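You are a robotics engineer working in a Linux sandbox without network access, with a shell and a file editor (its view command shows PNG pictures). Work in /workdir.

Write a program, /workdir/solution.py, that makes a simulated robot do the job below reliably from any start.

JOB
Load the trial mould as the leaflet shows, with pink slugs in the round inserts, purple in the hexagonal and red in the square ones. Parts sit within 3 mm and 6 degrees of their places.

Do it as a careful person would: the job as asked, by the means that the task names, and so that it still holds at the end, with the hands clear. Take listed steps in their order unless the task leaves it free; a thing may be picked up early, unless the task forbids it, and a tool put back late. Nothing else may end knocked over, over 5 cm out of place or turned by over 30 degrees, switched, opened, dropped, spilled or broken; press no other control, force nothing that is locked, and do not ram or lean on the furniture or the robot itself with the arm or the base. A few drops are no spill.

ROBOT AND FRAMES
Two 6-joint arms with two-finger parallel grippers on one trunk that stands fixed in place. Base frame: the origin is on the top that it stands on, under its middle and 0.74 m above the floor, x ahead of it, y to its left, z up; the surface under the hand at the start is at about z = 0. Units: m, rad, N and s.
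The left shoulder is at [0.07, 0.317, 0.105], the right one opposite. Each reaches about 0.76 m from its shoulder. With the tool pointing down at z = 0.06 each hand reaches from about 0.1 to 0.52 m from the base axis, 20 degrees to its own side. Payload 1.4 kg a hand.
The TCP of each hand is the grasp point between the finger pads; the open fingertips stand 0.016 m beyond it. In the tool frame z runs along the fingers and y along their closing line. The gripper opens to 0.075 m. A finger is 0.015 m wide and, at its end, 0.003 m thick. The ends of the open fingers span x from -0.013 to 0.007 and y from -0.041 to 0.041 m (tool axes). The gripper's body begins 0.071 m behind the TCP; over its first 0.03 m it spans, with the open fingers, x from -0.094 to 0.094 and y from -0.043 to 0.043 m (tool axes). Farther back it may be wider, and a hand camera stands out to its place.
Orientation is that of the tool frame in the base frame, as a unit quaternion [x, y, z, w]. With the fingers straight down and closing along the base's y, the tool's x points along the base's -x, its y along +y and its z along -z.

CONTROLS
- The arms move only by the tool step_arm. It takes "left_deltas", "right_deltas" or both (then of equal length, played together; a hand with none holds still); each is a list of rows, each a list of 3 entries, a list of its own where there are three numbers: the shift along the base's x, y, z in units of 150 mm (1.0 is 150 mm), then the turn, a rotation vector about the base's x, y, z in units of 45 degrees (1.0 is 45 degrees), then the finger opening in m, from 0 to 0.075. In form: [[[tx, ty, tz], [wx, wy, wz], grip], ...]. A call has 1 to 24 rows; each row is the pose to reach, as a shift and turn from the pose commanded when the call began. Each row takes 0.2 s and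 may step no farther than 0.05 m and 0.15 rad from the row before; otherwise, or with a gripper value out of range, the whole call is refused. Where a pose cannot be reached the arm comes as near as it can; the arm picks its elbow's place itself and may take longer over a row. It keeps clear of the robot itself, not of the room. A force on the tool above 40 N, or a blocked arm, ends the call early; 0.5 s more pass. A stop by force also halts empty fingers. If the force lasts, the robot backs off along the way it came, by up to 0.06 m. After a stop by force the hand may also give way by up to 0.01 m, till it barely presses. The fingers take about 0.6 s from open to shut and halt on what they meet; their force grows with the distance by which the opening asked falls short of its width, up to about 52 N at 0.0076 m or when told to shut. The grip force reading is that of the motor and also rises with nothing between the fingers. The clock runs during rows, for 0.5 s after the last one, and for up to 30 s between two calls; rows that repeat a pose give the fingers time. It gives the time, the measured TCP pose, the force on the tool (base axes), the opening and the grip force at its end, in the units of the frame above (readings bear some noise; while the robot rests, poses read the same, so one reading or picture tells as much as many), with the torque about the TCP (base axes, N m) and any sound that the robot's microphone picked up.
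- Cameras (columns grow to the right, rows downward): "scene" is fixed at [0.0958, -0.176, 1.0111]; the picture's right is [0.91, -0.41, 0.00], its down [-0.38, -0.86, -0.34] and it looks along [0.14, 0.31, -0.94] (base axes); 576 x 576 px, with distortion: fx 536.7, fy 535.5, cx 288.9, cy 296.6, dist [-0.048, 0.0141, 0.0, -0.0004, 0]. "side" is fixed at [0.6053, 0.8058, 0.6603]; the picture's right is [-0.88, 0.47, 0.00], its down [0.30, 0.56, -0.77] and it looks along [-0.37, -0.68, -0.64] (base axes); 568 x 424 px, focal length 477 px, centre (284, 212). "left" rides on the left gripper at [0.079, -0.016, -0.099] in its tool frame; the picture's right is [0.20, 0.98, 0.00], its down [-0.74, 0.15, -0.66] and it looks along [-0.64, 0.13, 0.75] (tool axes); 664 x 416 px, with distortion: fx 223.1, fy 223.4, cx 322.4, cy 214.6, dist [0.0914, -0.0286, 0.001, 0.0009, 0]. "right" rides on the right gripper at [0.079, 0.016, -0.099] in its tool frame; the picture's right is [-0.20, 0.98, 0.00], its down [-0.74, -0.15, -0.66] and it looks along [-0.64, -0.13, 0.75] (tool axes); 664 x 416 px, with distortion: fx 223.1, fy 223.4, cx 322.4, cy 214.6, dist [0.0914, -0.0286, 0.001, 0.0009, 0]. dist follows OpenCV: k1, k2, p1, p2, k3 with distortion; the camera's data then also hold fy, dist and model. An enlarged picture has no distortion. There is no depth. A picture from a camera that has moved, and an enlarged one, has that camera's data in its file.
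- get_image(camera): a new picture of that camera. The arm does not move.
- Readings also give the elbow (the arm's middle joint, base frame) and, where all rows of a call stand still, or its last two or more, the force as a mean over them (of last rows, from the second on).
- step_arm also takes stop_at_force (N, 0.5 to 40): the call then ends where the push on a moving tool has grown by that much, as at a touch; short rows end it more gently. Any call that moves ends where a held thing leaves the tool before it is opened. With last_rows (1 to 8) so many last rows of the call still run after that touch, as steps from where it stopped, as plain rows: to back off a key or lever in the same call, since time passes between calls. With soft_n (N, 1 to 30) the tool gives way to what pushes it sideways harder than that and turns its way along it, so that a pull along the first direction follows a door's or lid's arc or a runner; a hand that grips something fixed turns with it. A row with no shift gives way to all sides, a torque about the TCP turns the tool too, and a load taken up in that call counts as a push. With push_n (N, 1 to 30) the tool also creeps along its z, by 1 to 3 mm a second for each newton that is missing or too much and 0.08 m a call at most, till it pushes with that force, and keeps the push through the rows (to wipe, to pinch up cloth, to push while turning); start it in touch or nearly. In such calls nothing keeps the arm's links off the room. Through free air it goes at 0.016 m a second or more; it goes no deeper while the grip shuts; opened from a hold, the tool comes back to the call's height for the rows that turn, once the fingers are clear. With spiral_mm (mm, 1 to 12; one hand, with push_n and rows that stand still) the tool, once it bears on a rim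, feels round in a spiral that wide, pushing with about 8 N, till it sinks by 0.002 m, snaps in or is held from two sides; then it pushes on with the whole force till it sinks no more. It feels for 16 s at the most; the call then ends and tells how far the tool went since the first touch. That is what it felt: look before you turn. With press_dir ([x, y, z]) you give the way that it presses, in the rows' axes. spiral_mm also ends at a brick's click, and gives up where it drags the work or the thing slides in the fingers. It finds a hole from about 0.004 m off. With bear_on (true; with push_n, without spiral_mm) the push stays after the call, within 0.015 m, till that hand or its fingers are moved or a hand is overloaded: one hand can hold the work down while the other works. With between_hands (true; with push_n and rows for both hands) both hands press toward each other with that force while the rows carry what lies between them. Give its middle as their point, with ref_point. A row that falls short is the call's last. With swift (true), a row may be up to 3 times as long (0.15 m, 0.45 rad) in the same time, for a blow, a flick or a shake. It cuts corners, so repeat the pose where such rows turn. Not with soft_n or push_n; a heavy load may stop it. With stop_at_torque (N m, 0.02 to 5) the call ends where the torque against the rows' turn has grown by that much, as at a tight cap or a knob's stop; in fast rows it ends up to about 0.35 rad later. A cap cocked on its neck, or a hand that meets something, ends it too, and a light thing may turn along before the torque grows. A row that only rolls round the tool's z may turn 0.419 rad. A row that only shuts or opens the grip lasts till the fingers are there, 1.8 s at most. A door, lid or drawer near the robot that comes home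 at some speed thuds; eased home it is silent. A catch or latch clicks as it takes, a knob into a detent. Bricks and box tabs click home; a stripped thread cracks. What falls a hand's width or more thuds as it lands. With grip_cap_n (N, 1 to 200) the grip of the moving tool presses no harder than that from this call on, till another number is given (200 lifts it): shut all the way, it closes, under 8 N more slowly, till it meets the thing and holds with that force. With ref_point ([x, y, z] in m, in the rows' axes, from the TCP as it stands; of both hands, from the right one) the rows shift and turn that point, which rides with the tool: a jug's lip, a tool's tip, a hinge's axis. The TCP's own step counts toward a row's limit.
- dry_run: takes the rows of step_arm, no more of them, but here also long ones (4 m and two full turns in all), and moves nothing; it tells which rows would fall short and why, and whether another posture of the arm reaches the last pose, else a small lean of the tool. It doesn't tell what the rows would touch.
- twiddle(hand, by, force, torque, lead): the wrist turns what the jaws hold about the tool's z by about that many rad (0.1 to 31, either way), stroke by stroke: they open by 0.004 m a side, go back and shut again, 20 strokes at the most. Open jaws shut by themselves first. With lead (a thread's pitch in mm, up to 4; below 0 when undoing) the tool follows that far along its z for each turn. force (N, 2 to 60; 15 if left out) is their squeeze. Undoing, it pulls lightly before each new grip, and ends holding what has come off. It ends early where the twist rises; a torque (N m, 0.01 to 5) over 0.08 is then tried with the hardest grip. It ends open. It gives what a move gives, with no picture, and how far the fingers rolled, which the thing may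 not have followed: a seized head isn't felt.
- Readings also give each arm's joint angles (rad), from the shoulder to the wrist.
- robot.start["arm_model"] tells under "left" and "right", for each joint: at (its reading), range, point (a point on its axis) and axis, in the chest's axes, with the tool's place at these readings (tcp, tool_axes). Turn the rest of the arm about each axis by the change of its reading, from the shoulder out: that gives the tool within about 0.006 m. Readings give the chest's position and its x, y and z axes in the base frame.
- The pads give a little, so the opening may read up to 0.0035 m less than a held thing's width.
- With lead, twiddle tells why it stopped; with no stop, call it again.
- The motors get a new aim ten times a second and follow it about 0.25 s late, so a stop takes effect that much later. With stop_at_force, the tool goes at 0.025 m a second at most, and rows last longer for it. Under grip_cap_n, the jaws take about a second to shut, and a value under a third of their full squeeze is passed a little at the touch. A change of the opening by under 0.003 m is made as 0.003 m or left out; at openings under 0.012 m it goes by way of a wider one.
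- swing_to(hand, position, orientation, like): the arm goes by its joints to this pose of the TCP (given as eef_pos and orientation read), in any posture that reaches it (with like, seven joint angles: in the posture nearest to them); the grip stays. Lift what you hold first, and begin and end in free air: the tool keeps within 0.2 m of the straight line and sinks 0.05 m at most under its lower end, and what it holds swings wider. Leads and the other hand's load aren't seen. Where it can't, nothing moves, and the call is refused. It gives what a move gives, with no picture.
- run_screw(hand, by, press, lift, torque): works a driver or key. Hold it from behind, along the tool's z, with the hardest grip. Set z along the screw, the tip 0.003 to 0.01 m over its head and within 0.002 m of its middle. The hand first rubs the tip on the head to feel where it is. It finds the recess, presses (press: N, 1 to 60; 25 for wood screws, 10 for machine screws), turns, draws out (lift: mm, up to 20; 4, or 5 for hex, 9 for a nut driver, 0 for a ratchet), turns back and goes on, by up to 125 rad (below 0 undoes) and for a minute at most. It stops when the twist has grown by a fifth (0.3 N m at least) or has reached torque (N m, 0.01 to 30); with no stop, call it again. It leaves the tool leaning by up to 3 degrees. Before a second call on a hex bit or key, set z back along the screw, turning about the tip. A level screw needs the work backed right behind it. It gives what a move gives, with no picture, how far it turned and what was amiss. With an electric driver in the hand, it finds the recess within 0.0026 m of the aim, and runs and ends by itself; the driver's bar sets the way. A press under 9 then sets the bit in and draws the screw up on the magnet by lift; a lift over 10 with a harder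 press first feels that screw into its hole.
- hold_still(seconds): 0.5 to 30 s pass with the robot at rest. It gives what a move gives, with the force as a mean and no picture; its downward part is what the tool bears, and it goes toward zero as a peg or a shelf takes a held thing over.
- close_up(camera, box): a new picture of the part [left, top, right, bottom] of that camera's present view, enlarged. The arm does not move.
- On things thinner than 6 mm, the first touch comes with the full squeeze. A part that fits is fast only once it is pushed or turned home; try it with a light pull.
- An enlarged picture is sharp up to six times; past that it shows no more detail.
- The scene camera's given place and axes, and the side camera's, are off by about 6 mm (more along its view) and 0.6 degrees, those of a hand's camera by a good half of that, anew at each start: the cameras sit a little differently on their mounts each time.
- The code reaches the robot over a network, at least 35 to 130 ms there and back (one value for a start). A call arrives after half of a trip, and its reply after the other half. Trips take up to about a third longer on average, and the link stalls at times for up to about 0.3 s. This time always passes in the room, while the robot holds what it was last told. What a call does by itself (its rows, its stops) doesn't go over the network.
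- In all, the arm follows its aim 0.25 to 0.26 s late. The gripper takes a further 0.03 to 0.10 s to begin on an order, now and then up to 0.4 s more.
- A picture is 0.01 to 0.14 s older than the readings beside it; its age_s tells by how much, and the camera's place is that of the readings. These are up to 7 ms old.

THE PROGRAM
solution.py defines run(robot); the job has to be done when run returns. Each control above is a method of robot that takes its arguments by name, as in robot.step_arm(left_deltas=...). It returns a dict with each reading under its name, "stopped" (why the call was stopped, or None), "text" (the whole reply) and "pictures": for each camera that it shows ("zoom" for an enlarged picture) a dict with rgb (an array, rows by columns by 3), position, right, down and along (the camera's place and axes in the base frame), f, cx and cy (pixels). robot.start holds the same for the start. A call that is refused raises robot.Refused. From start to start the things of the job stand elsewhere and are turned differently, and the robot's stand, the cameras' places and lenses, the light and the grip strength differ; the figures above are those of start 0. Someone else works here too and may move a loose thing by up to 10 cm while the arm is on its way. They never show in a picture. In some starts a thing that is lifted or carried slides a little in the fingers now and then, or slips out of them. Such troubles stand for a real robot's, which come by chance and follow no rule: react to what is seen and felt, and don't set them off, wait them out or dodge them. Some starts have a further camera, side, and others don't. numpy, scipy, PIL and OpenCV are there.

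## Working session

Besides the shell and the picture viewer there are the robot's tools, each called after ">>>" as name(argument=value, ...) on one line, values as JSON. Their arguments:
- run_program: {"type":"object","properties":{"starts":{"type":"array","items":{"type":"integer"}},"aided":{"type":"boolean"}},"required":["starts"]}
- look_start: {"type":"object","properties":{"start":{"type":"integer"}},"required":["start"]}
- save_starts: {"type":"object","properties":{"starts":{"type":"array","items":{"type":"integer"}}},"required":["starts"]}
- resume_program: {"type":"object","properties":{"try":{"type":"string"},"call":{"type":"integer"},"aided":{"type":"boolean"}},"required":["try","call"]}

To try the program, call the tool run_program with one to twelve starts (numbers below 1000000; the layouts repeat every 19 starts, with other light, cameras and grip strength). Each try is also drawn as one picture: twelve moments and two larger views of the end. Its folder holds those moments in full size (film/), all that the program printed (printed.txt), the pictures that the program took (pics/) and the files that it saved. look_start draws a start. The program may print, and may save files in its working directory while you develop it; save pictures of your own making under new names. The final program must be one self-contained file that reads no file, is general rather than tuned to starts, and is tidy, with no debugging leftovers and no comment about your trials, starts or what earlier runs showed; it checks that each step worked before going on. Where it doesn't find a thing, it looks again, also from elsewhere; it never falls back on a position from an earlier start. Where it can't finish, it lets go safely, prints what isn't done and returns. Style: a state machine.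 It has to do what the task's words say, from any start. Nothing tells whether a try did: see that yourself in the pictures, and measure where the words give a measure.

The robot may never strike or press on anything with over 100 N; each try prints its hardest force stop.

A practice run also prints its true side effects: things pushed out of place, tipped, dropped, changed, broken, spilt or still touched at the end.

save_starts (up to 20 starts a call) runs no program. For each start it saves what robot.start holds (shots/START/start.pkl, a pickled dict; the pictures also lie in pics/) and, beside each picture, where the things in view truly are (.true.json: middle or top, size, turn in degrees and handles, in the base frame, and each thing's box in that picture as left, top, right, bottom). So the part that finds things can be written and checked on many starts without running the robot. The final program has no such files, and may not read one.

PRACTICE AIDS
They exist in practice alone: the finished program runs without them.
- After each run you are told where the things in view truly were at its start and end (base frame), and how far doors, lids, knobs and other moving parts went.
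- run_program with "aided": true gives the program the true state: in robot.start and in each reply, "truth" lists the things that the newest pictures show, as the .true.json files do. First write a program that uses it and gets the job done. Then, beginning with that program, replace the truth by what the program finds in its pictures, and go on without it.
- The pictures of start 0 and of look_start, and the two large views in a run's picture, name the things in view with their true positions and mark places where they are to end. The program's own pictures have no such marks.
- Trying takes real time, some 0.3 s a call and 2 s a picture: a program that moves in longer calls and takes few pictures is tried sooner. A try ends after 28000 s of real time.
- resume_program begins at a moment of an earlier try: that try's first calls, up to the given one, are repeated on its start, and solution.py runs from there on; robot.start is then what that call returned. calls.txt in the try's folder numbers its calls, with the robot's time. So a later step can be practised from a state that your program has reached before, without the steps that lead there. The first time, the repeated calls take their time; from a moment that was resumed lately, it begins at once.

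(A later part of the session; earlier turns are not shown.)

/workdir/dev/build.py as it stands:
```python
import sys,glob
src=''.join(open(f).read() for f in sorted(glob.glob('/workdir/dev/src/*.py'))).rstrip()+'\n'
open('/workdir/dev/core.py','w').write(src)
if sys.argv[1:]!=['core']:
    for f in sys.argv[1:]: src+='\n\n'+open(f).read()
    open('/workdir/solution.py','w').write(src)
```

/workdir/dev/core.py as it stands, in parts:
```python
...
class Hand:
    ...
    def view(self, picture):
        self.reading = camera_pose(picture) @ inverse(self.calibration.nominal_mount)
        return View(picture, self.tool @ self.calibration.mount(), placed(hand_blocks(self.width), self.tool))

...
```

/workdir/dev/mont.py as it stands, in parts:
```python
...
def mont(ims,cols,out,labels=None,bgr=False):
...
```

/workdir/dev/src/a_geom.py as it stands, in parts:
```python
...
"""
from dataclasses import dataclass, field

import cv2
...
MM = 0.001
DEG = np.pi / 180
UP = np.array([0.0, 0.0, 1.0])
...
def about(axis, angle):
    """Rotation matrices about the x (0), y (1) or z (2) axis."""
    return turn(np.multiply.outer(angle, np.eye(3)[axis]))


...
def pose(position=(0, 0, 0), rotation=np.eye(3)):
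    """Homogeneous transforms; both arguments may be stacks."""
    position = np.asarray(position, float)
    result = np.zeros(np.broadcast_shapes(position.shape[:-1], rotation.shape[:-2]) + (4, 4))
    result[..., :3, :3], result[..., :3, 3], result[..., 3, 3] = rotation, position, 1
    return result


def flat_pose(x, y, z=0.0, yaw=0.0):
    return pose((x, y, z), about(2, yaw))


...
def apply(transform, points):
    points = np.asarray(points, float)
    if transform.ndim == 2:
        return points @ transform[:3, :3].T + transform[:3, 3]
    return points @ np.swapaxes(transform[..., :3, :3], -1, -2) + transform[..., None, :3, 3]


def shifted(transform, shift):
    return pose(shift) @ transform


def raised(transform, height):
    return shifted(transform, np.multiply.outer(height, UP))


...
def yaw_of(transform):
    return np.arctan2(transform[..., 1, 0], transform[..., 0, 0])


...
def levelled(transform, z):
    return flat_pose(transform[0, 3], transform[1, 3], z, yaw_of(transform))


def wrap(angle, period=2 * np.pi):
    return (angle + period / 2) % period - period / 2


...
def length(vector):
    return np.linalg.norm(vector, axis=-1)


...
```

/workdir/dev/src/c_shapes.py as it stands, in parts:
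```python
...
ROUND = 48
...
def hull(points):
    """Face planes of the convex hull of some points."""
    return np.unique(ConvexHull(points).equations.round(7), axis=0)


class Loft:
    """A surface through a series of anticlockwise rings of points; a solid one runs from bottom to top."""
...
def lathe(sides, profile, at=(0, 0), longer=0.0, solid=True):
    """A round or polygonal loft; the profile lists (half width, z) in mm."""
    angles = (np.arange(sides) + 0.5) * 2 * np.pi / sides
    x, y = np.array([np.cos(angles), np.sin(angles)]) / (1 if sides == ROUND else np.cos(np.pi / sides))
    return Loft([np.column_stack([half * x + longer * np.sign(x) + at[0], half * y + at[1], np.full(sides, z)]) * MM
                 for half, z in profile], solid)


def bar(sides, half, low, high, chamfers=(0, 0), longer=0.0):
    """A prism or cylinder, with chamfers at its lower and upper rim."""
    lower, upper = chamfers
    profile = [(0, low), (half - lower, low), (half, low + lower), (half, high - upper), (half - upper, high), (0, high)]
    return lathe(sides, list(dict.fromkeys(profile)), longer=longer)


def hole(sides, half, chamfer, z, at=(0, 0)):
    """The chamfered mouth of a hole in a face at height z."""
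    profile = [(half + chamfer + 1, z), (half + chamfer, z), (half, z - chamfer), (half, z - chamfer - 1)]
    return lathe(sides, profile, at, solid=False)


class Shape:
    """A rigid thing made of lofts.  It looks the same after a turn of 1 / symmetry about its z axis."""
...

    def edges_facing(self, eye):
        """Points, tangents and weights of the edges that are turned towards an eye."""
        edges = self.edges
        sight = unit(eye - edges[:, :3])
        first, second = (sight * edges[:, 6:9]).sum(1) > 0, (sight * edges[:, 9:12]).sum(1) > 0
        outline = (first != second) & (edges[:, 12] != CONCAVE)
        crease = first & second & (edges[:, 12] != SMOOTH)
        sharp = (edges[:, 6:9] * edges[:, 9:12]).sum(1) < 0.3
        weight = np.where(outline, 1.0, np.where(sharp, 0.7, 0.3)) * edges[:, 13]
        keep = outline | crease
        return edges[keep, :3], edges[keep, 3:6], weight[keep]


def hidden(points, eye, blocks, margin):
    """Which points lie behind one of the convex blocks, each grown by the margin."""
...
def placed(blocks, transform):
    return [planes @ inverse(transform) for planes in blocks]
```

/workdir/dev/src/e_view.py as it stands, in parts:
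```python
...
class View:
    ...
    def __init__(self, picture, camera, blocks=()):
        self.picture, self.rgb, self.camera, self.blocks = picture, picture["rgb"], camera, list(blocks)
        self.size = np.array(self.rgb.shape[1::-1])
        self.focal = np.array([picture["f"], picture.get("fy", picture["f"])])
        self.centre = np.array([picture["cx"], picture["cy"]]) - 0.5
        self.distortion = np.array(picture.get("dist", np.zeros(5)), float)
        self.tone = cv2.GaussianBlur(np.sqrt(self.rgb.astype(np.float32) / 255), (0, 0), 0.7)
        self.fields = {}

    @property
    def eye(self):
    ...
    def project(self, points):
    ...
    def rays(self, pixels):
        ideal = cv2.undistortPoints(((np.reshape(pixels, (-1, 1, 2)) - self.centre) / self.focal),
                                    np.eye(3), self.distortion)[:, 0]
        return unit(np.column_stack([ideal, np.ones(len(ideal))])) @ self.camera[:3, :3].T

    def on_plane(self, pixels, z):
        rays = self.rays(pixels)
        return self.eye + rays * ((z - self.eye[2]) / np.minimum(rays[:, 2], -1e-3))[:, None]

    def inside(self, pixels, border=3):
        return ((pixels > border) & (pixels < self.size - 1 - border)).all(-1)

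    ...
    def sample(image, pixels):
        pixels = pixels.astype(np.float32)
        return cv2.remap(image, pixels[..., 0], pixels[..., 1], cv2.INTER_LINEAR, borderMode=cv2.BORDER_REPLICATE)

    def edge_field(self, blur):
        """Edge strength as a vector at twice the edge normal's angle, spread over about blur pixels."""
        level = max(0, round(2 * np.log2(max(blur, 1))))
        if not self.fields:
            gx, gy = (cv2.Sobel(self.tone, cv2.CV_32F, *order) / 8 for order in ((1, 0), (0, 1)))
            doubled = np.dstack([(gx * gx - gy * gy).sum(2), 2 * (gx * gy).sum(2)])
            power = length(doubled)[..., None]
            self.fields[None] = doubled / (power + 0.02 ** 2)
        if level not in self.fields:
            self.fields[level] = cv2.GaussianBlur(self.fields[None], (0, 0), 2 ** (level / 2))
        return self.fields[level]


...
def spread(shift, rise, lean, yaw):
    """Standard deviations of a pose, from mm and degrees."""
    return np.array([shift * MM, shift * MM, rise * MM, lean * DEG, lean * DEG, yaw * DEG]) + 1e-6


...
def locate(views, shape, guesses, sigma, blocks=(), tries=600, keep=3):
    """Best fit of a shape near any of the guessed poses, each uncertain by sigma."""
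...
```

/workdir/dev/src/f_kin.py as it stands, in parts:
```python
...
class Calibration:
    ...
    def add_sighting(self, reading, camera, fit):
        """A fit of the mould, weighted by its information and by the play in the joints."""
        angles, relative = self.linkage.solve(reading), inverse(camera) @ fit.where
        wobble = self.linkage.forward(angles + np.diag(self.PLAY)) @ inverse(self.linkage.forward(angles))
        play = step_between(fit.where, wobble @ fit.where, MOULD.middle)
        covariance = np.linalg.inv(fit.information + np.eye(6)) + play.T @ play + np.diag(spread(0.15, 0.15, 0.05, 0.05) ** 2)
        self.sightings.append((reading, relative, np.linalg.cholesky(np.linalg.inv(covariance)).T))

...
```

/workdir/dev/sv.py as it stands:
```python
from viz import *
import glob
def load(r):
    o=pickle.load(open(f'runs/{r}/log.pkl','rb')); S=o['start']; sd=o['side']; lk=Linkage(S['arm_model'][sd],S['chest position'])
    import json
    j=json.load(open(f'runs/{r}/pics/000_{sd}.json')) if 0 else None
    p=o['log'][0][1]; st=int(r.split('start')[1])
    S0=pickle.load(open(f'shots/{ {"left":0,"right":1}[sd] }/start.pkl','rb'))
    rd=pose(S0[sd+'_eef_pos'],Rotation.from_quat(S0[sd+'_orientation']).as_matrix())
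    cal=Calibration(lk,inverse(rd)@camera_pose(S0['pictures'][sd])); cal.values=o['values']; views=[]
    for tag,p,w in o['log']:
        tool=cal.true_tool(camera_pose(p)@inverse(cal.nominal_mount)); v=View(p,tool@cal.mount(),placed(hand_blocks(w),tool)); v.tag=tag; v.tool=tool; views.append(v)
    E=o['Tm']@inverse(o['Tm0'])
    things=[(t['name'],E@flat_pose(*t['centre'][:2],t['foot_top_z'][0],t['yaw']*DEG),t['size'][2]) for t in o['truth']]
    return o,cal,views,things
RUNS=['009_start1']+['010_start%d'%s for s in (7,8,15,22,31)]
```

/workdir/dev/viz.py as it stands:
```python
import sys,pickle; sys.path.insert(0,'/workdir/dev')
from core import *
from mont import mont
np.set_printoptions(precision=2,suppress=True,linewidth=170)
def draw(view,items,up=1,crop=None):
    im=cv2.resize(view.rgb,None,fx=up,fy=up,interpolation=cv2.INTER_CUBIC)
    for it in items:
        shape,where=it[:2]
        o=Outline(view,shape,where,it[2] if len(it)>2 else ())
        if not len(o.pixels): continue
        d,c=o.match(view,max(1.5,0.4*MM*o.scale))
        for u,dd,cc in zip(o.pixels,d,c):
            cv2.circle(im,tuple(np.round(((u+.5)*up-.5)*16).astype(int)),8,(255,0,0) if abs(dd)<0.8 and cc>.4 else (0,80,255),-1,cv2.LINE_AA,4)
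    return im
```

```bash
cd /workdir && python - <<'E'
import re
p='dev/src/a_geom.py'; s=open(p).read()
s=s.replace("from dataclasses import dataclass, field\n","from copy import copy\nfrom dataclasses import dataclass, field\nfrom enum import Enum, auto\n")
open(p,'w').write(s)
p='dev/src/c_shapes.py'; s=open(p).read()
s=s.replace('''    def edges_facing(self, eye):''','''    def joined(self, parts):
        """This shape together with others, given as pairs of shape and pose."""
        whole = copy(self)
        for shape, where in parts:
            edges = shape.edges.copy()
            edges[:, :12] = (edges[:, :12].reshape(-1, 3) @ where[:3, :3].T).reshape(-1, 12)
            edges[:, :3] += where[:3, 3]
            whole.edges, whole.blocks = np.vstack([whole.edges, edges]), whole.blocks + placed(shape.blocks, where)
        return whole

    def edges_facing(self, eye):''')
open(p,'w').write(s)
E
cat > dev/src/d_parts.py <<'E'
# ---------------------------------------------------------------------------- the kit and the gripper

# Ranges of hue (degrees), saturation and value.
COLOURS = {"green": ((100, 180), (0.15, 0.7), (0.15, 1)), "steel": ((0, 360), (0, 0.2), (0.3, 1)),
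           "white": ((0, 360), (0, 0.18), (0.6, 1)), "black": ((0, 360), (0, 1), (0, 0.27)),
           "wood": ((22, 42), (0.3, 0.68), (0.3, 1)), "brass": ((37, 95), (0.55, 1), (0.15, 1)),
           "copper": ((9, 36), (0.62, 1), (0.15, 1)), "pink": ((-38, 8), (0.18, 0.55), (0.35, 1)),
           "purple": ((255, 315), (0.25, 1), (0.12, 1)), "red": ((-14, 9), (0.56, 1), (0.2, 1))}


@dataclass(eq=False)
class Kind:
    """A kind of thing.  Lengths are in mm."""
    name: str
    shape: Shape
    colour: str
    patch: tuple            # half length, half width and height of what shows the colour
    host: "Kind" = None     # what it is put on
    seats: list = ()        # its places on the host
    entry: float = 0        # how far it slides into or on to its seat
    width: float = 0        # its width between the fingers, along its x axis
    hold: float = 0         # height at which the pads take it
    slack: float = 0        # how far above its seat it is let go, to keep the fingertips off the rim
    squeeze: float = 25     # grip force in N
    sunk: float = 0         # how deep it stands in the rack
    leans: tuple = ()       # leans in degrees at which it can lie after a fall

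    @property
    def large(self):
        return self.shape.radius > 50 * MM


def places(points, z):
    return [flat_pose(x * MM, y * MM, z * MM) for x, y in points]


CORNERS = [(x, y) for x in (-86, 86) for y in (-50, 50)]
POCKETS = [("round", ROUND, 16, "brass", "pink", [(-50, -28), (-50, 28)]),
           ("hexagonal", 6, 15, "steel", "purple", [(0, -28), (0, 28)]),
           ("square", 4, 14, "copper", "red", [(50, -28), (50, 28)])]

MOULD = Kind("mould", Shape([bar(4, 64, 0, 28, longer=36)] + [hole(ROUND, 5.4, 1, 28, at) for at in CORNERS]
                            + [hole(sides, half + 0.5, 1, 28, at) for _, sides, half, _, _, points in POCKETS for at in points],
                            spacing=3 * MM), "steel", (100, 64, 28))
RACK = Kind("rack", Shape([bar(4, 30, 0, 28, longer=95)], 2, 3 * MM), "wood", (125, 30, 20))
TRAY = Kind("tray", Shape([bar(4, 62.5, 0, 4, longer=32)], 2, 3 * MM), "white", (94, 62, 4))
INSERTS = [Kind(f"{name} insert", Shape([bar(sides, half, 0, 28, (1.2, 0.6)), hole(ROUND, 10.2, 1.5, 28)], sides, 1.5 * MM),
                colour, (15, 15, 26 if colour == "steel" else 16), MOULD, places(points, 14),
                entry=14, width=2 * half, hold=22, slack=1, leans=(90, 180))
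           for name, sides, half, colour, _, points in POCKETS]
SLUGS = [Kind(f"{colour} slug", Shape([bar(ROUND, 9, 0, 22, (1, 1.2))], ROUND, 1.5 * MM), colour, (9, 9, 15), MOULD,
              places(points, 30), entry=12, width=18, hold=18, slack=3, squeeze=10, leans=(90,))
         for _, _, _, _, colour, points in POCKETS]
PIN = Kind("guide pin", Shape([lathe(ROUND, [(0, 0), (3.5, 0), (4.7, 1.8), (4.7, 16.2), (8.8, 16.2), (8.8, 40.3), (8.1, 41),
                                            (4.8, 41), (4.8, 53), (3.5, 57), (0, 57)])], ROUND, 1.5 * MM),
           "black", (9, 9, 42), MOULD, places(CORNERS, 11.8), entry=16.2, width=17.6, hold=30, sunk=16.2, leans=(90,))
LID = Kind("lid", Shape([bar(4, 64, 0, 7, longer=36), bar(4, 11, 7, 33, longer=21), hole(ROUND, 3.5, 1.5, 33)]
                        + [hole(ROUND, 5.6, 0.6, 7, at) for at in CORNERS], 2, 3 * MM),
           "steel", (100, 64, 7), MOULD, places([(0, 0)], 52.8), entry=16, width=64, hold=20, squeeze=50)
DIAL = Kind("thermometer", Shape([lathe(ROUND, [(0, 0), (2, 0), (3, 1.5), (3, 20), (18.9, 20), (18.9, 32.2), (17.9, 33.3), (0, 33.3)]),
                                  hole(ROUND, 17.1, 0.01, 33.8)], ROUND),
            "steel", (18, 18, 41), LID, places([(0, 0)], 13), entry=20, width=37.8, hold=29.5, sunk=20, leans=(50, 90, 180))

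STEPS = [INSERTS, SLUGS, [PIN], [LID], [DIAL]]
KINDS = [MOULD, TRAY, RACK, LID, DIAL, PIN, *SLUGS, *INSERTS]

# Sections of a finger in the tool frame: z, front, back, outer and inner face (mm).
FINGER = [(-55, 5.3, -92, 26.4, 1.1), (-24.3, 5.6, -41.2, 13.3, 1.7), (-10.9, 5.7, -29.5, 7.7, 0.9),
          (2.6, 5.7, -17.2, 5.3, 0), (16, 6, -5, 2.8, 0)]
PALM = hull(np.array([(x, y, z) for x in (12, -95) for y in (-70, 70) for z in (-54, -130)]) * MM)
PAD = np.array([0, 0, 10 * MM])


def finger(side, opening):
    rings = [[(x, side * (y + opening / MM / 2), z)
              for x, y in ((front, inner), (front, outer), (back, outer / 2), (back, inner))][::side]
             for z, front, back, outer, inner in FINGER]
    return Loft(np.array([*rings, np.tile(np.mean(rings[-1], 0), (4, 1))]) * MM, creased=False)


def hand_blocks(opening):
    """The fingers and the palm, in the tool frame."""
    return finger(1, opening).blocks() + finger(-1, opening).blocks() + [PALM]


def hand_points(opening, camera):
    """Points all over the fingers, palm, wrist and camera, in the tool frame."""
    points = [(x, y, z) for x in np.linspace(-94, 12, 5) for y in np.linspace(-43, 43, 5) for z in (-71, -105)]
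    points += [(-44 + 35 * np.cos(a), 35 * np.sin(a), z) for a in np.arange(6) * np.pi / 3 for z in (-150, -200)]
    points += [camera / MM + (x, y, z) for x in (-45, -18, 18) for y in (-20, 20) for z in (-18, 14)]
    for side in (-1, 1):
        for z in (16, 11, 6, 0, -6, -13, -20, -30, -42, -55):
            front, back, outer, inner = (np.interp(z, *np.array(FINGER)[:, [0, k]].T) for k in range(1, 5))
            points += [(x, side * (y + opening / MM / 2), z)
                       for x, y in ((front, inner), (front, outer), (back, outer / 2), (back, inner))]
        points += [(x, side * (y + opening / MM / 2), z)
                   for x, z in ((-48, -24), (-60, -31), (-76, -35), (-92, -39)) for y in (0, 10)]
    return np.array(points) * MM


E
sed -i 's/MOULD\.middle/MOULD.shape.middle/g' dev/src/f_kin.py
python - <<'E'
p='/workdir/dev/src/e_view.py'; s=open(p).read()
s=s.replace('''        self.fields = {}

''','''        self.hsv = cv2.cvtColor(cv2.GaussianBlur(self.rgb.astype(np.float32) / 255, (0, 0), 0.8), cv2.COLOR_RGB2HSV)
        self.fields = {}

''',1)
s=s.replace('''    def edge_field(self, blur):''','''    def tint(self, colour):
        """A picture that is 1 where this one has the colour, else 0."""
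        (first, last), (pale, rich), (dark, bright) = COLOURS[colour]
        hue, saturation, value = np.moveaxis(self.hsv, -1, 0)
        return (((hue - first) % 360 <= last - first) & (saturation >= pale) & (saturation <= rich)
                & (value >= dark) & (value <= bright)).astype(np.float32)

    @cached_property
    def open(self):
        """A picture that is 1 where the view is not blocked."""
        pixels = np.dstack(np.meshgrid(*(np.arange(2.0, size, 4) for size in self.size)))
        blocked = hidden(self.eye + self.rays(pixels), self.eye, self.blocks, 2 * MM)
        return cv2.resize(1 - blocked.reshape(pixels.shape[:2]).astype(np.float32), tuple(self.size))

    def from_above(self, colour, points):
        """How much of a colour a grid of points shows, and which of them are in view."""
        pixels = self.project(points)
        return self.sample(self.tint(colour), pixels), (self.sample(self.open, pixels) > 0.9) & self.inside(pixels)

    def share(self, colour, shape, where):
        """The share of a shape's open silhouette that has a colour."""
        area = np.zeros(self.rgb.shape[:2], np.float32)
        for piece in shape.pieces:
            cv2.fillConvexPoly(area, cv2.convexHull(self.project(apply(where, piece)).round().astype(np.int32)), 1)
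        return (self.tint(colour) * area * self.open).sum() / max((area * self.open).sum(), 1)

    def edge_field(self, blur):''')
open(p,'w').write(s)
p='/workdir/dev/src/a_geom.py'; s=open(p).read()
s=s.replace("from enum import Enum, auto\n","from enum import Enum, auto\nfrom functools import cached_property\n")
open(p,'w').write(s)
E
cat > dev/src/h_bench.py <<'E'
# ---------------------------------------------------------------------------- what is on the bench

CELL = 4 * MM
GRID = np.dstack([*np.meshgrid(np.arange(-0.2, 0.85, CELL), np.arange(-0.95, 0.95, CELL), indexing="ij"), np.zeros((263, 475))])


@dataclass(eq=False)
class Thing:
    """A thing that has been found; a seated one is placed relative to its host."""
    kind: Kind
    local: np.ndarray
    host: "Thing" = None
    seat: int = None

    @property
    def where(self):
        return self.host.where @ self.local if self.host else self.local

    @property
    def middle(self):
        return apply(self.where, self.kind.shape.middle)

    def covers(self, points, margin=0.0):
        """Which points lie over or under it."""
        corners = apply(self.where, self.kind.shape.points)[:, :2]
        sides = hull(corners)
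        return (points[..., :2] @ sides[:, :2].T + sides[:, 2]).max(-1) < margin


def patch_kernel(kind, yaw):
    """A filter that answers to a patch of the kind's size with nothing of that colour around it."""
    half, rim = np.array(kind.patch[:2]) * MM, 16 * MM
    span = np.arange(-int((length(half) + rim) / CELL) - 1, int((length(half) + rim) / CELL) + 2) * CELL
    local = np.dstack(np.meshgrid(span, span, indexing="ij")) @ about(2, yaw)[:2, :2]
    beyond = (np.abs(local) - half).max(-1) if kind.large else length(local) - half[0]
    inner, ring = beyond < 0, (beyond > CELL) & (beyond < CELL + rim)
    return (inner / inner.sum() - ring / ring.sum()).astype(np.float32)


def leads(view, kind, count):
    """Level poses, at the height of the kind's patch, at which a view shows something of its size and colour."""
    points = GRID + kind.patch[2] * MM * UP
    share, seen = view.from_above(kind.colour, points)
    share = np.where(seen, share, 0.4).astype(np.float32)
    yaws = np.arange(0, 180, 6) * DEG if kind.large else [0.0]
    answers = np.array([cv2.filter2D(share, -1, patch_kernel(kind, yaw)) for yaw in yaws])
    best, result = answers.max(0) * (seen | kind.large), []
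    while len(result) < count and best.max() > 0.3:
        i, j = np.unravel_index(best.argmax(), best.shape)
        result.append(flat_pose(*points[i, j], yaws[answers[:, i, j].argmax()]))
        best[length(points - points[i, j]) < (kind.patch[0] + 16) * MM] = 0
    return result


def stances(kind, fallen):
    """Poses in which a part can rest on a level surface, with its middle over the origin."""
    shape, result = kind.shape, []
    for lean in (0, *(kind.leans if fallen else ())):
        if lean % 180:
            yaws = np.arange(0, 360, 20)
        else:
            yaws = np.arange(0, 360 / shape.symmetry, 180 if kind.large else 15)
        for rotation in about(2, yaws * DEG) @ about(1, lean * DEG):
            result.append(pose((*-(rotation @ shape.middle)[:2], -(shape.points @ rotation[2]).min()), rotation))
    return result


def signed_distance(area):
    """Distance of each cell from an area, negative inside it; specks do not count."""
    area = cv2.morphologyEx(area.astype(np.uint8), cv2.MORPH_OPEN, np.ones((6, 6), np.uint8))
    return (cv2.distanceTransform(1 - area, cv2.DIST_L2, 5) - cv2.distanceTransform(area, cv2.DIST_L2, 5)) * CELL


class Bench:
    """The things found so far, and a map of the rest: bare top, the sloping leaflet and anything else."""

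    def __init__(self):
        self.things = []
        self.bare, self.paper = np.zeros((2, *GRID.shape[:2]), bool)
        self.distances = np.ones((*GRID.shape[:2], 2), np.float32)

    def all(self, *kinds):
        return [thing for thing in self.things if thing.kind in kinds]

    def one(self, kind):
        return next(iter(self.all(kind)), None)

    def missing(self, kind):
        return max(len(kind.seats), 1) - len(self.all(kind))

    def free_seats(self, kind):
        taken = [thing.seat for thing in self.all(kind)]
        return [seat for seat in range(len(kind.seats)) if seat not in taken]

    def seat_pose(self, kind, seat):
        return self.one(kind.host).where @ kind.seats[seat]

    def shape_of(self, thing):
        """A thing's shape with all that is seated on it."""
        return thing.kind.shape.joined([(self.shape_of(part), part.local) for part in self.things if part.host is thing])

    def blocks(self, but=None):
        """What hides the view, apart from one thing and what is seated on it."""
        return [block for thing in self.things if thing is not but and (but is None or thing.host is not but)
                for block in placed(thing.kind.shape.blocks, thing.where)]

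    def top(self):
        return max(apply(thing.where, thing.kind.shape.points)[:, 2].max() for thing in self.things)

    def support(self, point):
        """The large thing that would carry a part at a point, if any, and the height of its face."""
        under = [(thing.where[2, 3] + thing.kind.shape.pieces[0][:, 2].max(), thing.kind) for thing in self.things
                 if thing.kind.large and thing.covers(point)]
        return max(under, key=lambda pair: pair[0], default=(0.0, None))

    def add(self, thing):
        self.things.append(thing)
        self.bare |= thing.covers(GRID, 12 * MM)

    def chart(self, view):
        """Add what a view shows of the bench top to the map."""
        green, seen = view.from_above("green", GRID)
        white, _ = view.from_above("steel", GRID)
        self.bare |= seen & (green > 0.5) & (length(GRID - view.eye) < 0.7)
        self.paper |= cv2.blur(white * seen, (7, 7)) > 0.4
        self.distances = np.dstack([signed_distance(~self.bare), signed_distance(~self.bare & ~self.paper)])

    def room_from_things(self, points):
        """Distance of points from the bench top and from the known things."""
        room = points[..., 2].copy()
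        for thing in self.things:
            near = length(points - thing.middle) < thing.kind.shape.radius + 50 * MM
            nearby = points[near]
            for planes in placed(thing.kind.shape.blocks, thing.where):
                room[near] = np.minimum(room[near], (nearby @ planes[:, :3].T + planes[:, 3]).max(-1))
        return room

    def room_from_others(self, points):
        """Distance of points from all else, which is taken to be tall; paper is taken to lean back."""
        cells = np.clip(((points[..., :2] - GRID[0, 0, :2]) / CELL).round().astype(int), 0, np.array(GRID.shape[:2]) - 1)
        anything, upright = np.moveaxis(self.distances[cells[..., 0], cells[..., 1]], -1, 0)
        return np.minimum(anything + 0.5 * points[..., 2], upright)

    def guesses(self, view, kind, lead, fallen):
        """Poses in which a thing of a kind may rest on the line of sight through a lead."""
        if kind.large:
            return [levelled(lead, 0.0) @ stance for stance in stances(kind, fallen)]
        pixel, result = view.project(lead[:3, 3]), []
        for level in sorted({0.0, *(self.support(thing.middle)[0] for thing in self.things if thing.kind.large)}):
            for stance in stances(kind, fallen):
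                upright = stance[2, 2] > 0.99
                stance = raised(stance, level - upright * kind.sunk * MM)
                height = apply(stance, kind.shape.middle)[2] if fallen else kind.patch[2] * MM
                point = view.on_plane(pixel, height)[0]
                face, under = self.support(point)
                if abs(face - level) < MM and (under is RACK or not (upright and kind.sunk)):
                    result.append(shifted(stance, point * [1, 1, 0]))
        return result


E
python dev/build.py core && cat > dev/l1.py <<'E'
from sv import *
import time
for run in RUNS:
    o,cal,views,things=load(run); b=Bench(); print(run); ims=[]
    for k,v in enumerate(views[8:17]):
        line=''
        for kind in (MOULD,TRAY,RACK,LID):
            t=time.time()
            for lead in leads(v,kind,2):
                f=locate([v],kind.shape,b.guesses(v,kind,lead,False),spread(7,1.5,.7,3))
                line+=' %s(%.0f,%.0f,%.0f q%.2f s%.2f c%.2f)'%(kind.name[:2],*f.where[:2,3]/MM,wrap(yaw_of(f.where),np.pi)/DEG,f.quality,f.seen,v.share(kind.colour,kind.shape,f.where)) if f.quality>.4 else ''
        print(k,line,'%.2f'%(time.time()-t))
E
python dev/l1.py
```

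```text
009_start1
0  mo(249,-331,90 q0.70 s0.59 c0.94) tr(139,-595,-90 q0.70 s0.64 c0.81) li(140,-605,-90 q0.50 s0.67 c0.86) 0.27
1  mo(249,-331,89 q0.70 s0.88 c0.92) tr(138,-596,89 q0.76 s0.86 c0.78) tr(626,-171,1 q0.40 s0.48 c0.78) ra(415,-197,88 q0.81 s0.67 c0.80) li(139,-599,89 q0.49 s0.84 c0.82) 0.27
2  mo(250,-331,89 q0.73 s0.86 c0.88) tr(140,-594,90 q0.78 s0.56 c0.79) ra(414,-196,87 q0.81 s0.62 c0.76) li(138,-601,89 q0.44 s0.46 c0.85) 0.27
3  mo(250,-329,89 q0.73 s0.93 c0.79) tr(841,-586,-24 q0.46 s0.38 c0.82) ra(413,-195,86 q0.85 s0.59 c0.85) 0.27
4  mo(249,-328,89 q0.76 s0.61 c0.77) tr(615,-165,-0 q0.40 s0.55 c0.79) ra(413,-194,88 q0.81 s0.66 c0.79) li(262,-328,89 q0.47 s0.64 c0.80) 0.28
5  tr(666,262,-88 q0.44 s0.77 c0.73) li(594,-193,-88 q0.42 s0.81 c0.97) 0.28
6  ra(515,138,-87 q0.43 s0.98 c0.54) 0.26
7  ra(415,-200,87 q0.78 s0.46 c0.72) li(423,-597,-88 q0.63 s0.84 c0.86) 0.27
8  tr(138,-606,90 q0.94 s0.52 c0.79) ra(620,-813,-44 q0.52 s0.30 c0.85) li(416,-592,-88 q0.60 s0.80 c0.89) 0.27
010_start7
0  mo(284,-303,-82 q0.76 s0.54 c0.86) tr(243,-540,75 q0.74 s0.82 c0.82) li(240,-545,74 q0.44 s0.82 c0.84) 0.27
1  mo(284,-304,-82 q0.79 s0.83 c0.87) tr(240,-540,74 q0.74 s0.80 c0.80) ra(463,-190,89 q0.80 s0.66 c0.78) li(238,-546,74 q0.42 s0.63 c0.82) 0.26
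2  mo(286,-305,-82 q0.77 s0.83 c0.83) tr(241,-541,75 q0.70 s0.96 c0.78) ra(773,280,43 q0.43 s0.34 c0.95) ra(648,164,43 q0.45 s0.43 c0.87) li(243,-540,75 q0.42 s0.94 c0.80) 0.27
3  mo(287,-305,-82 q0.77 s0.89 c0.77) tr(244,-540,75 q0.61 s0.46 c0.76) li(460,-502,-79 q0.69 s0.89 c0.76) 0.26
4  mo(288,-304,-82 q0.78 s0.81 c0.82) tr(665,-279,88 q0.44 s0.73 c0.84) ra(466,-189,89 q0.80 s0.66 c0.76) li(305,-301,-82 q0.43 s0.92 c0.89) li(668,-263,-88 q0.45 s0.81 c0.99) 0.27
5  tr(157,627,0 q0.40 s0.79 c0.92) ra(579,213,-88 q0.40 s0.79 c0.59) ra(471,-191,88 q0.88 s0.73 c0.84) 0.26
6  0.26
7  tr(244,-547,75 q0.75 s0.42 c0.80) ra(464,-194,88 q0.78 s0.64 c0.78) li(466,-510,-79 q0.63 s0.79 c0.88) 0.27
8  tr(239,-549,75 q0.87 s0.63 c0.81) li(457,-506,-79 q0.71 s0.88 c0.82) li(239,-544,75 q0.52 s0.67 c0.87) 0.29
010_start8
0  tr(142,94,-83 q0.84 s0.84 c0.83) tr(404,230,-85 q0.66 s0.82 c0.66) li(144,87,-83 q0.50 s0.81 c0.89) li(405,225,-84 q0.75 s0.79 c0.81) 0.30
1  mo(244,357,87 q0.72 s0.93 c0.90) tr(146,93,-83 q0.82 s0.90 c0.83) ra(434,529,79 q0.76 s0.80 c0.71) li(145,89,-83 q0.47 s0.88 c0.88) 0.28
2  mo(245,358,87 q0.75 s0.90 c0.91) tr(251,381,87 q0.50 s0.90 c0.49) tr(412,232,-84 q0.69 s0.62 c0.79) li(409,226,-84 q0.68 s0.57 c0.85) 0.30
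3  mo(246,360,87 q0.75 s0.90 c0.90) tr(413,233,-84 q0.65 s0.87 c0.48) li(410,227,-84 q0.70 s0.88 c0.81) 0.30
4  mo(248,362,87 q0.72 s0.72 c0.88) ra(437,533,79 q0.76 s0.50 c0.67) 0.28
5  tr(587,474,-86 q0.41 s0.73 c0.72) ra(441,533,79 q0.78 s0.79 c0.72) 0.27
6  ra(440,529,79 q0.80 s0.78 c0.68) ra(520,877,-88 q0.46 s0.82 c0.37) li(415,225,-85 q0.78 s0.60 c0.78) 0.31
7  tr(411,229,-84 q0.67 s0.93 c0.62) tr(862,147,-5 q0.47 s0.57 c0.97) ra(568,-372,-58 q0.43 s0.53 c0.65) li(411,223,-84 q0.68 s0.91 c0.84) 0.27
8  mo(575,-177,-30 q0.40 s0.69 c0.59) tr(412,215,-84 q0.77 s0.64 c0.70) ra(200,-941,-87 q0.48 s0.46 c0.39) ra(627,-98,-30 q0.51 s0.30 c0.65) 0.27
010_start15
0  tr(167,171,-89 q0.84 s0.91 c0.88) tr(607,337,-89 q0.43 s0.61 c0.89) li(169,170,-89 q0.53 s0.87 c0.88) 0.28
1  mo(273,402,-79 q0.73 s0.93 c0.86) tr(170,166,-89 q0.89 s0.88 c0.88) tr(280,428,-79 q0.40 s0.93 c0.53) ra(454,599,76 q0.74 s0.59 c0.71) li(169,170,-89 q0.48 s0.85 c0.88) li(286,407,-79 q0.46 s0.92 c0.93) 0.29
2  mo(274,404,-79 q0.77 s0.84 c0.89) tr(170,171,-89 q0.91 s0.58 c0.86) tr(279,429,-79 q0.45 s0.86 c0.63) li(168,166,-89 q0.46 s0.61 c0.87) 0.29
3  mo(274,405,-79 q0.76 s0.80 c0.89) li(447,147,-89 q0.62 s0.49 c0.76) 0.28
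4  mo(274,406,-79 q0.76 s0.80 c0.91) 0.28
5  ra(460,603,75 q0.78 s0.70 c0.73) li(638,507,87 q0.44 s0.81 c0.99) 0.23
6  tr(284,434,-79 q0.86 s0.44 c0.79) ra(461,603,75 q0.80 s0.66 c0.72) ra(562,931,-89 q0.45 s0.68 c0.40) 0.27
7  li(448,146,-88 q0.65 s0.85 c0.84) 0.27
8  tr(451,150,-88 q0.69 s0.91 c0.52) tr(797,348,10 q0.43 s0.35 c0.82) ra(135,-965,88 q0.46 s0.43 c0.62) ra(650,44,-5 q0.46 s0.40 c0.65) li(447,144,-88 q0.74 s0.90 c0.83) 0.28
010_start22
0  mo(226,-351,-77 q0.76 s0.63 c0.96) tr(204,-590,79 q0.79 s0.75 c0.80) li(206,-600,79 q0.48 s0.76 c0.83) 0.30
1  mo(224,-350,-77 q0.76 s0.84 c0.96) tr(204,-591,79 q0.73 s0.77 c0.81) ra(442,-129,80 q0.81 s0.49 c0.80) li(207,-590,79 q0.47 s0.76 c0.78) 0.28
2  mo(224,-350,-77 q0.76 s0.86 c0.96) tr(204,-591,79 q0.75 s0.76 c0.80) tr(620,-204,88 q0.48 s0.51 c0.85) ra(441,-128,80 q0.83 s0.56 c0.78) li(207,-591,79 q0.46 s0.83 c0.79) 0.28
3  mo(223,-351,-77 q0.73 s0.95 c0.92) tr(614,-526,-28 q0.56 s0.39 c0.89) tr(409,-586,-79 q0.70 s0.80 c0.51) ra(439,-129,80 q0.84 s0.59 c0.79) li(226,-352,-77 q0.46 s0.93 c0.94) li(410,-588,-78 q0.77 s0.83 c0.78) 0.28
4  mo(223,-352,-77 q0.74 s0.48 c0.91) tr(608,-227,87 q0.48 s0.88 c0.80) ra(438,-131,80 q0.83 s0.52 c0.77) li(603,-267,88 q0.51 s0.75 c0.98) 0.28
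5  tr(618,-227,90 q0.45 s0.65 c0.85) tr(143,606,90 q0.42 s0.65 c0.97) ra(541,190,-89 q0.41 s0.81 c0.66) ra(444,-130,80 q0.87 s0.88 c0.81) li(653,-197,-1 q0.47 s0.72 c0.95) 0.28
6  ra(527,161,89 q0.49 s0.97 c0.56) 0.26
7  tr(413,-593,-78 q0.51 s0.84 c0.71) tr(602,-465,-90 q0.43 s0.63 c0.85) li(414,-593,-78 q0.73 s0.82 c0.86) li(601,-492,87 q0.42 s0.80 c0.95) 0.28
8  mo(596,-930,-45 q0.41 s0.70 c0.69) tr(206,-593,79 q0.83 s0.68 c0.83) tr(601,-931,-45 q0.42 s0.65 c0.60) ra(679,-878,-45 q0.60 s0.35 c0.94) li(412,-591,-78 q0.70 s0.78 c0.86) li(205,-594,79 q0.50 s0.70 c0.85) 0.28
010_start31
0  mo(227,-360,84 q0.71 s0.65 c0.95) tr(207,-603,84 q0.80 s0.74 c0.79) li(210,-609,85 q0.49 s0.73 c0.85) 0.27
1  mo(227,-360,84 q0.73 s0.90 c0.94) mo(213,-575,84 q0.45 s0.66 c0.63) tr(207,-605,84 q0.78 s0.67 c0.83) tr(643,-187,17 q0.44 s0.62 c0.78) ra(411,-113,78 q0.80 s0.46 c0.75) li(209,-605,85 q0.47 s0.68 c0.82) 0.28
2  mo(228,-360,84 q0.74 s0.93 c0.89) tr(208,-602,84 q0.71 s0.78 c0.77) ra(415,-86,78 q0.65 s0.52 c0.70) 0.27
3  mo(227,-359,84 q0.76 s0.87 c0.87) ra(394,-181,78 q0.70 s0.51 c0.72) li(391,-539,84 q0.68 s0.63 c0.72) 0.28
4  mo(227,-359,84 q0.70 s0.45 c0.91) li(610,-252,89 q0.45 s0.87 c0.98) li(237,-361,84 q0.52 s0.48 c0.96) 0.28
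5  tr(657,228,31 q0.45 s0.62 c0.69) tr(622,-242,-89 q0.58 s0.60 c0.84) ra(414,-112,78 q0.82 s0.87 c0.78) li(663,233,31 q0.41 s0.62 c0.79) li(653,-213,-1 q0.42 s0.72 c0.96) 0.27
6  tr(624,-413,88 q0.49 s0.72 c0.80) ra(584,424,60 q0.42 s0.51 c0.87) ra(510,151,-88 q0.45 s0.98 c0.51) li(649,-197,11 q0.40 s0.65 c0.93) 0.27
7  ra(721,-689,-27 q0.43 s0.37 c0.50) li(400,-549,84 q0.64 s0.90 c0.88) 0.27
8  tr(209,-607,84 q0.80 s0.73 c0.82) ra(605,-807,-45 q0.47 s0.33 c0.83) li(393,-544,84 q0.74 s0.85 c0.86) li(207,-611,84 q0.50 s0.73 c0.87) 0.29
```

```bash
cd /workdir && cat > dev/l1.py <<'E'
from sv import *
ims=[]
for run,k in (('010_start15',8),('010_start15',9),('010_start7',16),('010_start8',16)):
    o,cal,views,things=load(run); b=Bench(); v=views[k]
    if run=='010_start8': v=views[8]
    lead=leads(v,TRAY,1)[0]; best=[]
    for L in (28,30,32,34,36,38,40):
      for W in (60,62.5,65,67.5):
       for H in (4,8):
        sh=Shape([bar(4,W,0,H,longer=L+62.5-W)],2,3*MM)
        f=locate([v],sh,[levelled(lead,0)],spread(7,.5,.3,3),tries=300); best.append((round(f.quality,2),L+62.5,W,H,f,sh))
    best.sort(key=lambda x:-x[0]); print([x[:4] for x in best[:8]])
    im=draw(v,[(best[0][5],best[0][4].where)],up=3); c=(v.project(lead[:3,3])*3).astype(int); x0=np.clip(c[0]-400,0,1992-800); y0=np.clip(c[1]-300,0,1248-600)
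    ims.append(im[y0:y0+600,x0:x0+800])
mont(ims,2,'pics/tmp.png')
E
python dev/l1.py
```

```text
[(np.float64(0.9), 98.5, 65, 4), (np.float64(0.89), 96.5, 62.5, 4), (np.float64(0.88), 92.5, 62.5, 4), (np.float64(0.88), 94.5, 65, 4), (np.float64(0.86), 90.5, 62.5, 4), (np.float64(0.86), 96.5, 60, 4), (np.float64(0.85), 92.5, 62.5, 8), (np.float64(0.85), 96.5, 62.5, 8)]
[(np.float64(0.92), 96.5, 62.5, 4), (np.float64(0.91), 94.5, 62.5, 8), (np.float64(0.91), 98.5, 65, 4), (np.float64(0.89), 94.5, 62.5, 4), (np.float64(0.89), 98.5, 62.5, 4), (np.float64(0.88), 92.5, 62.5, 8), (np.float64(0.88), 96.5, 62.5, 8), (np.float64(0.86), 90.5, 62.5, 4)]
[(np.float64(0.9), 92.5, 62.5, 4), (np.float64(0.9), 96.5, 62.5, 4), (np.float64(0.89), 98.5, 65, 4), (np.float64(0.87), 92.5, 65, 4), (np.float64(0.87), 94.5, 62.5, 4), (np.float64(0.86), 90.5, 62.5, 4), (np.float64(0.86), 90.5, 62.5, 8), (np.float64(0.86), 92.5, 62.5, 8)]
[(np.float64(0.83), 94.5, 65, 4), (np.float64(0.83), 98.5, 65, 4), (np.float64(0.8), 92.5, 60, 4), (np.float64(0.8), 96.5, 60, 4), (np.float64(0.77), 94.5, 62.5, 8), (np.float64(0.77), 96.5, 65, 4), (np.float64(0.76), 90.5, 62.5, 8), (np.float64(0.76), 92.5, 65, 4)]
```

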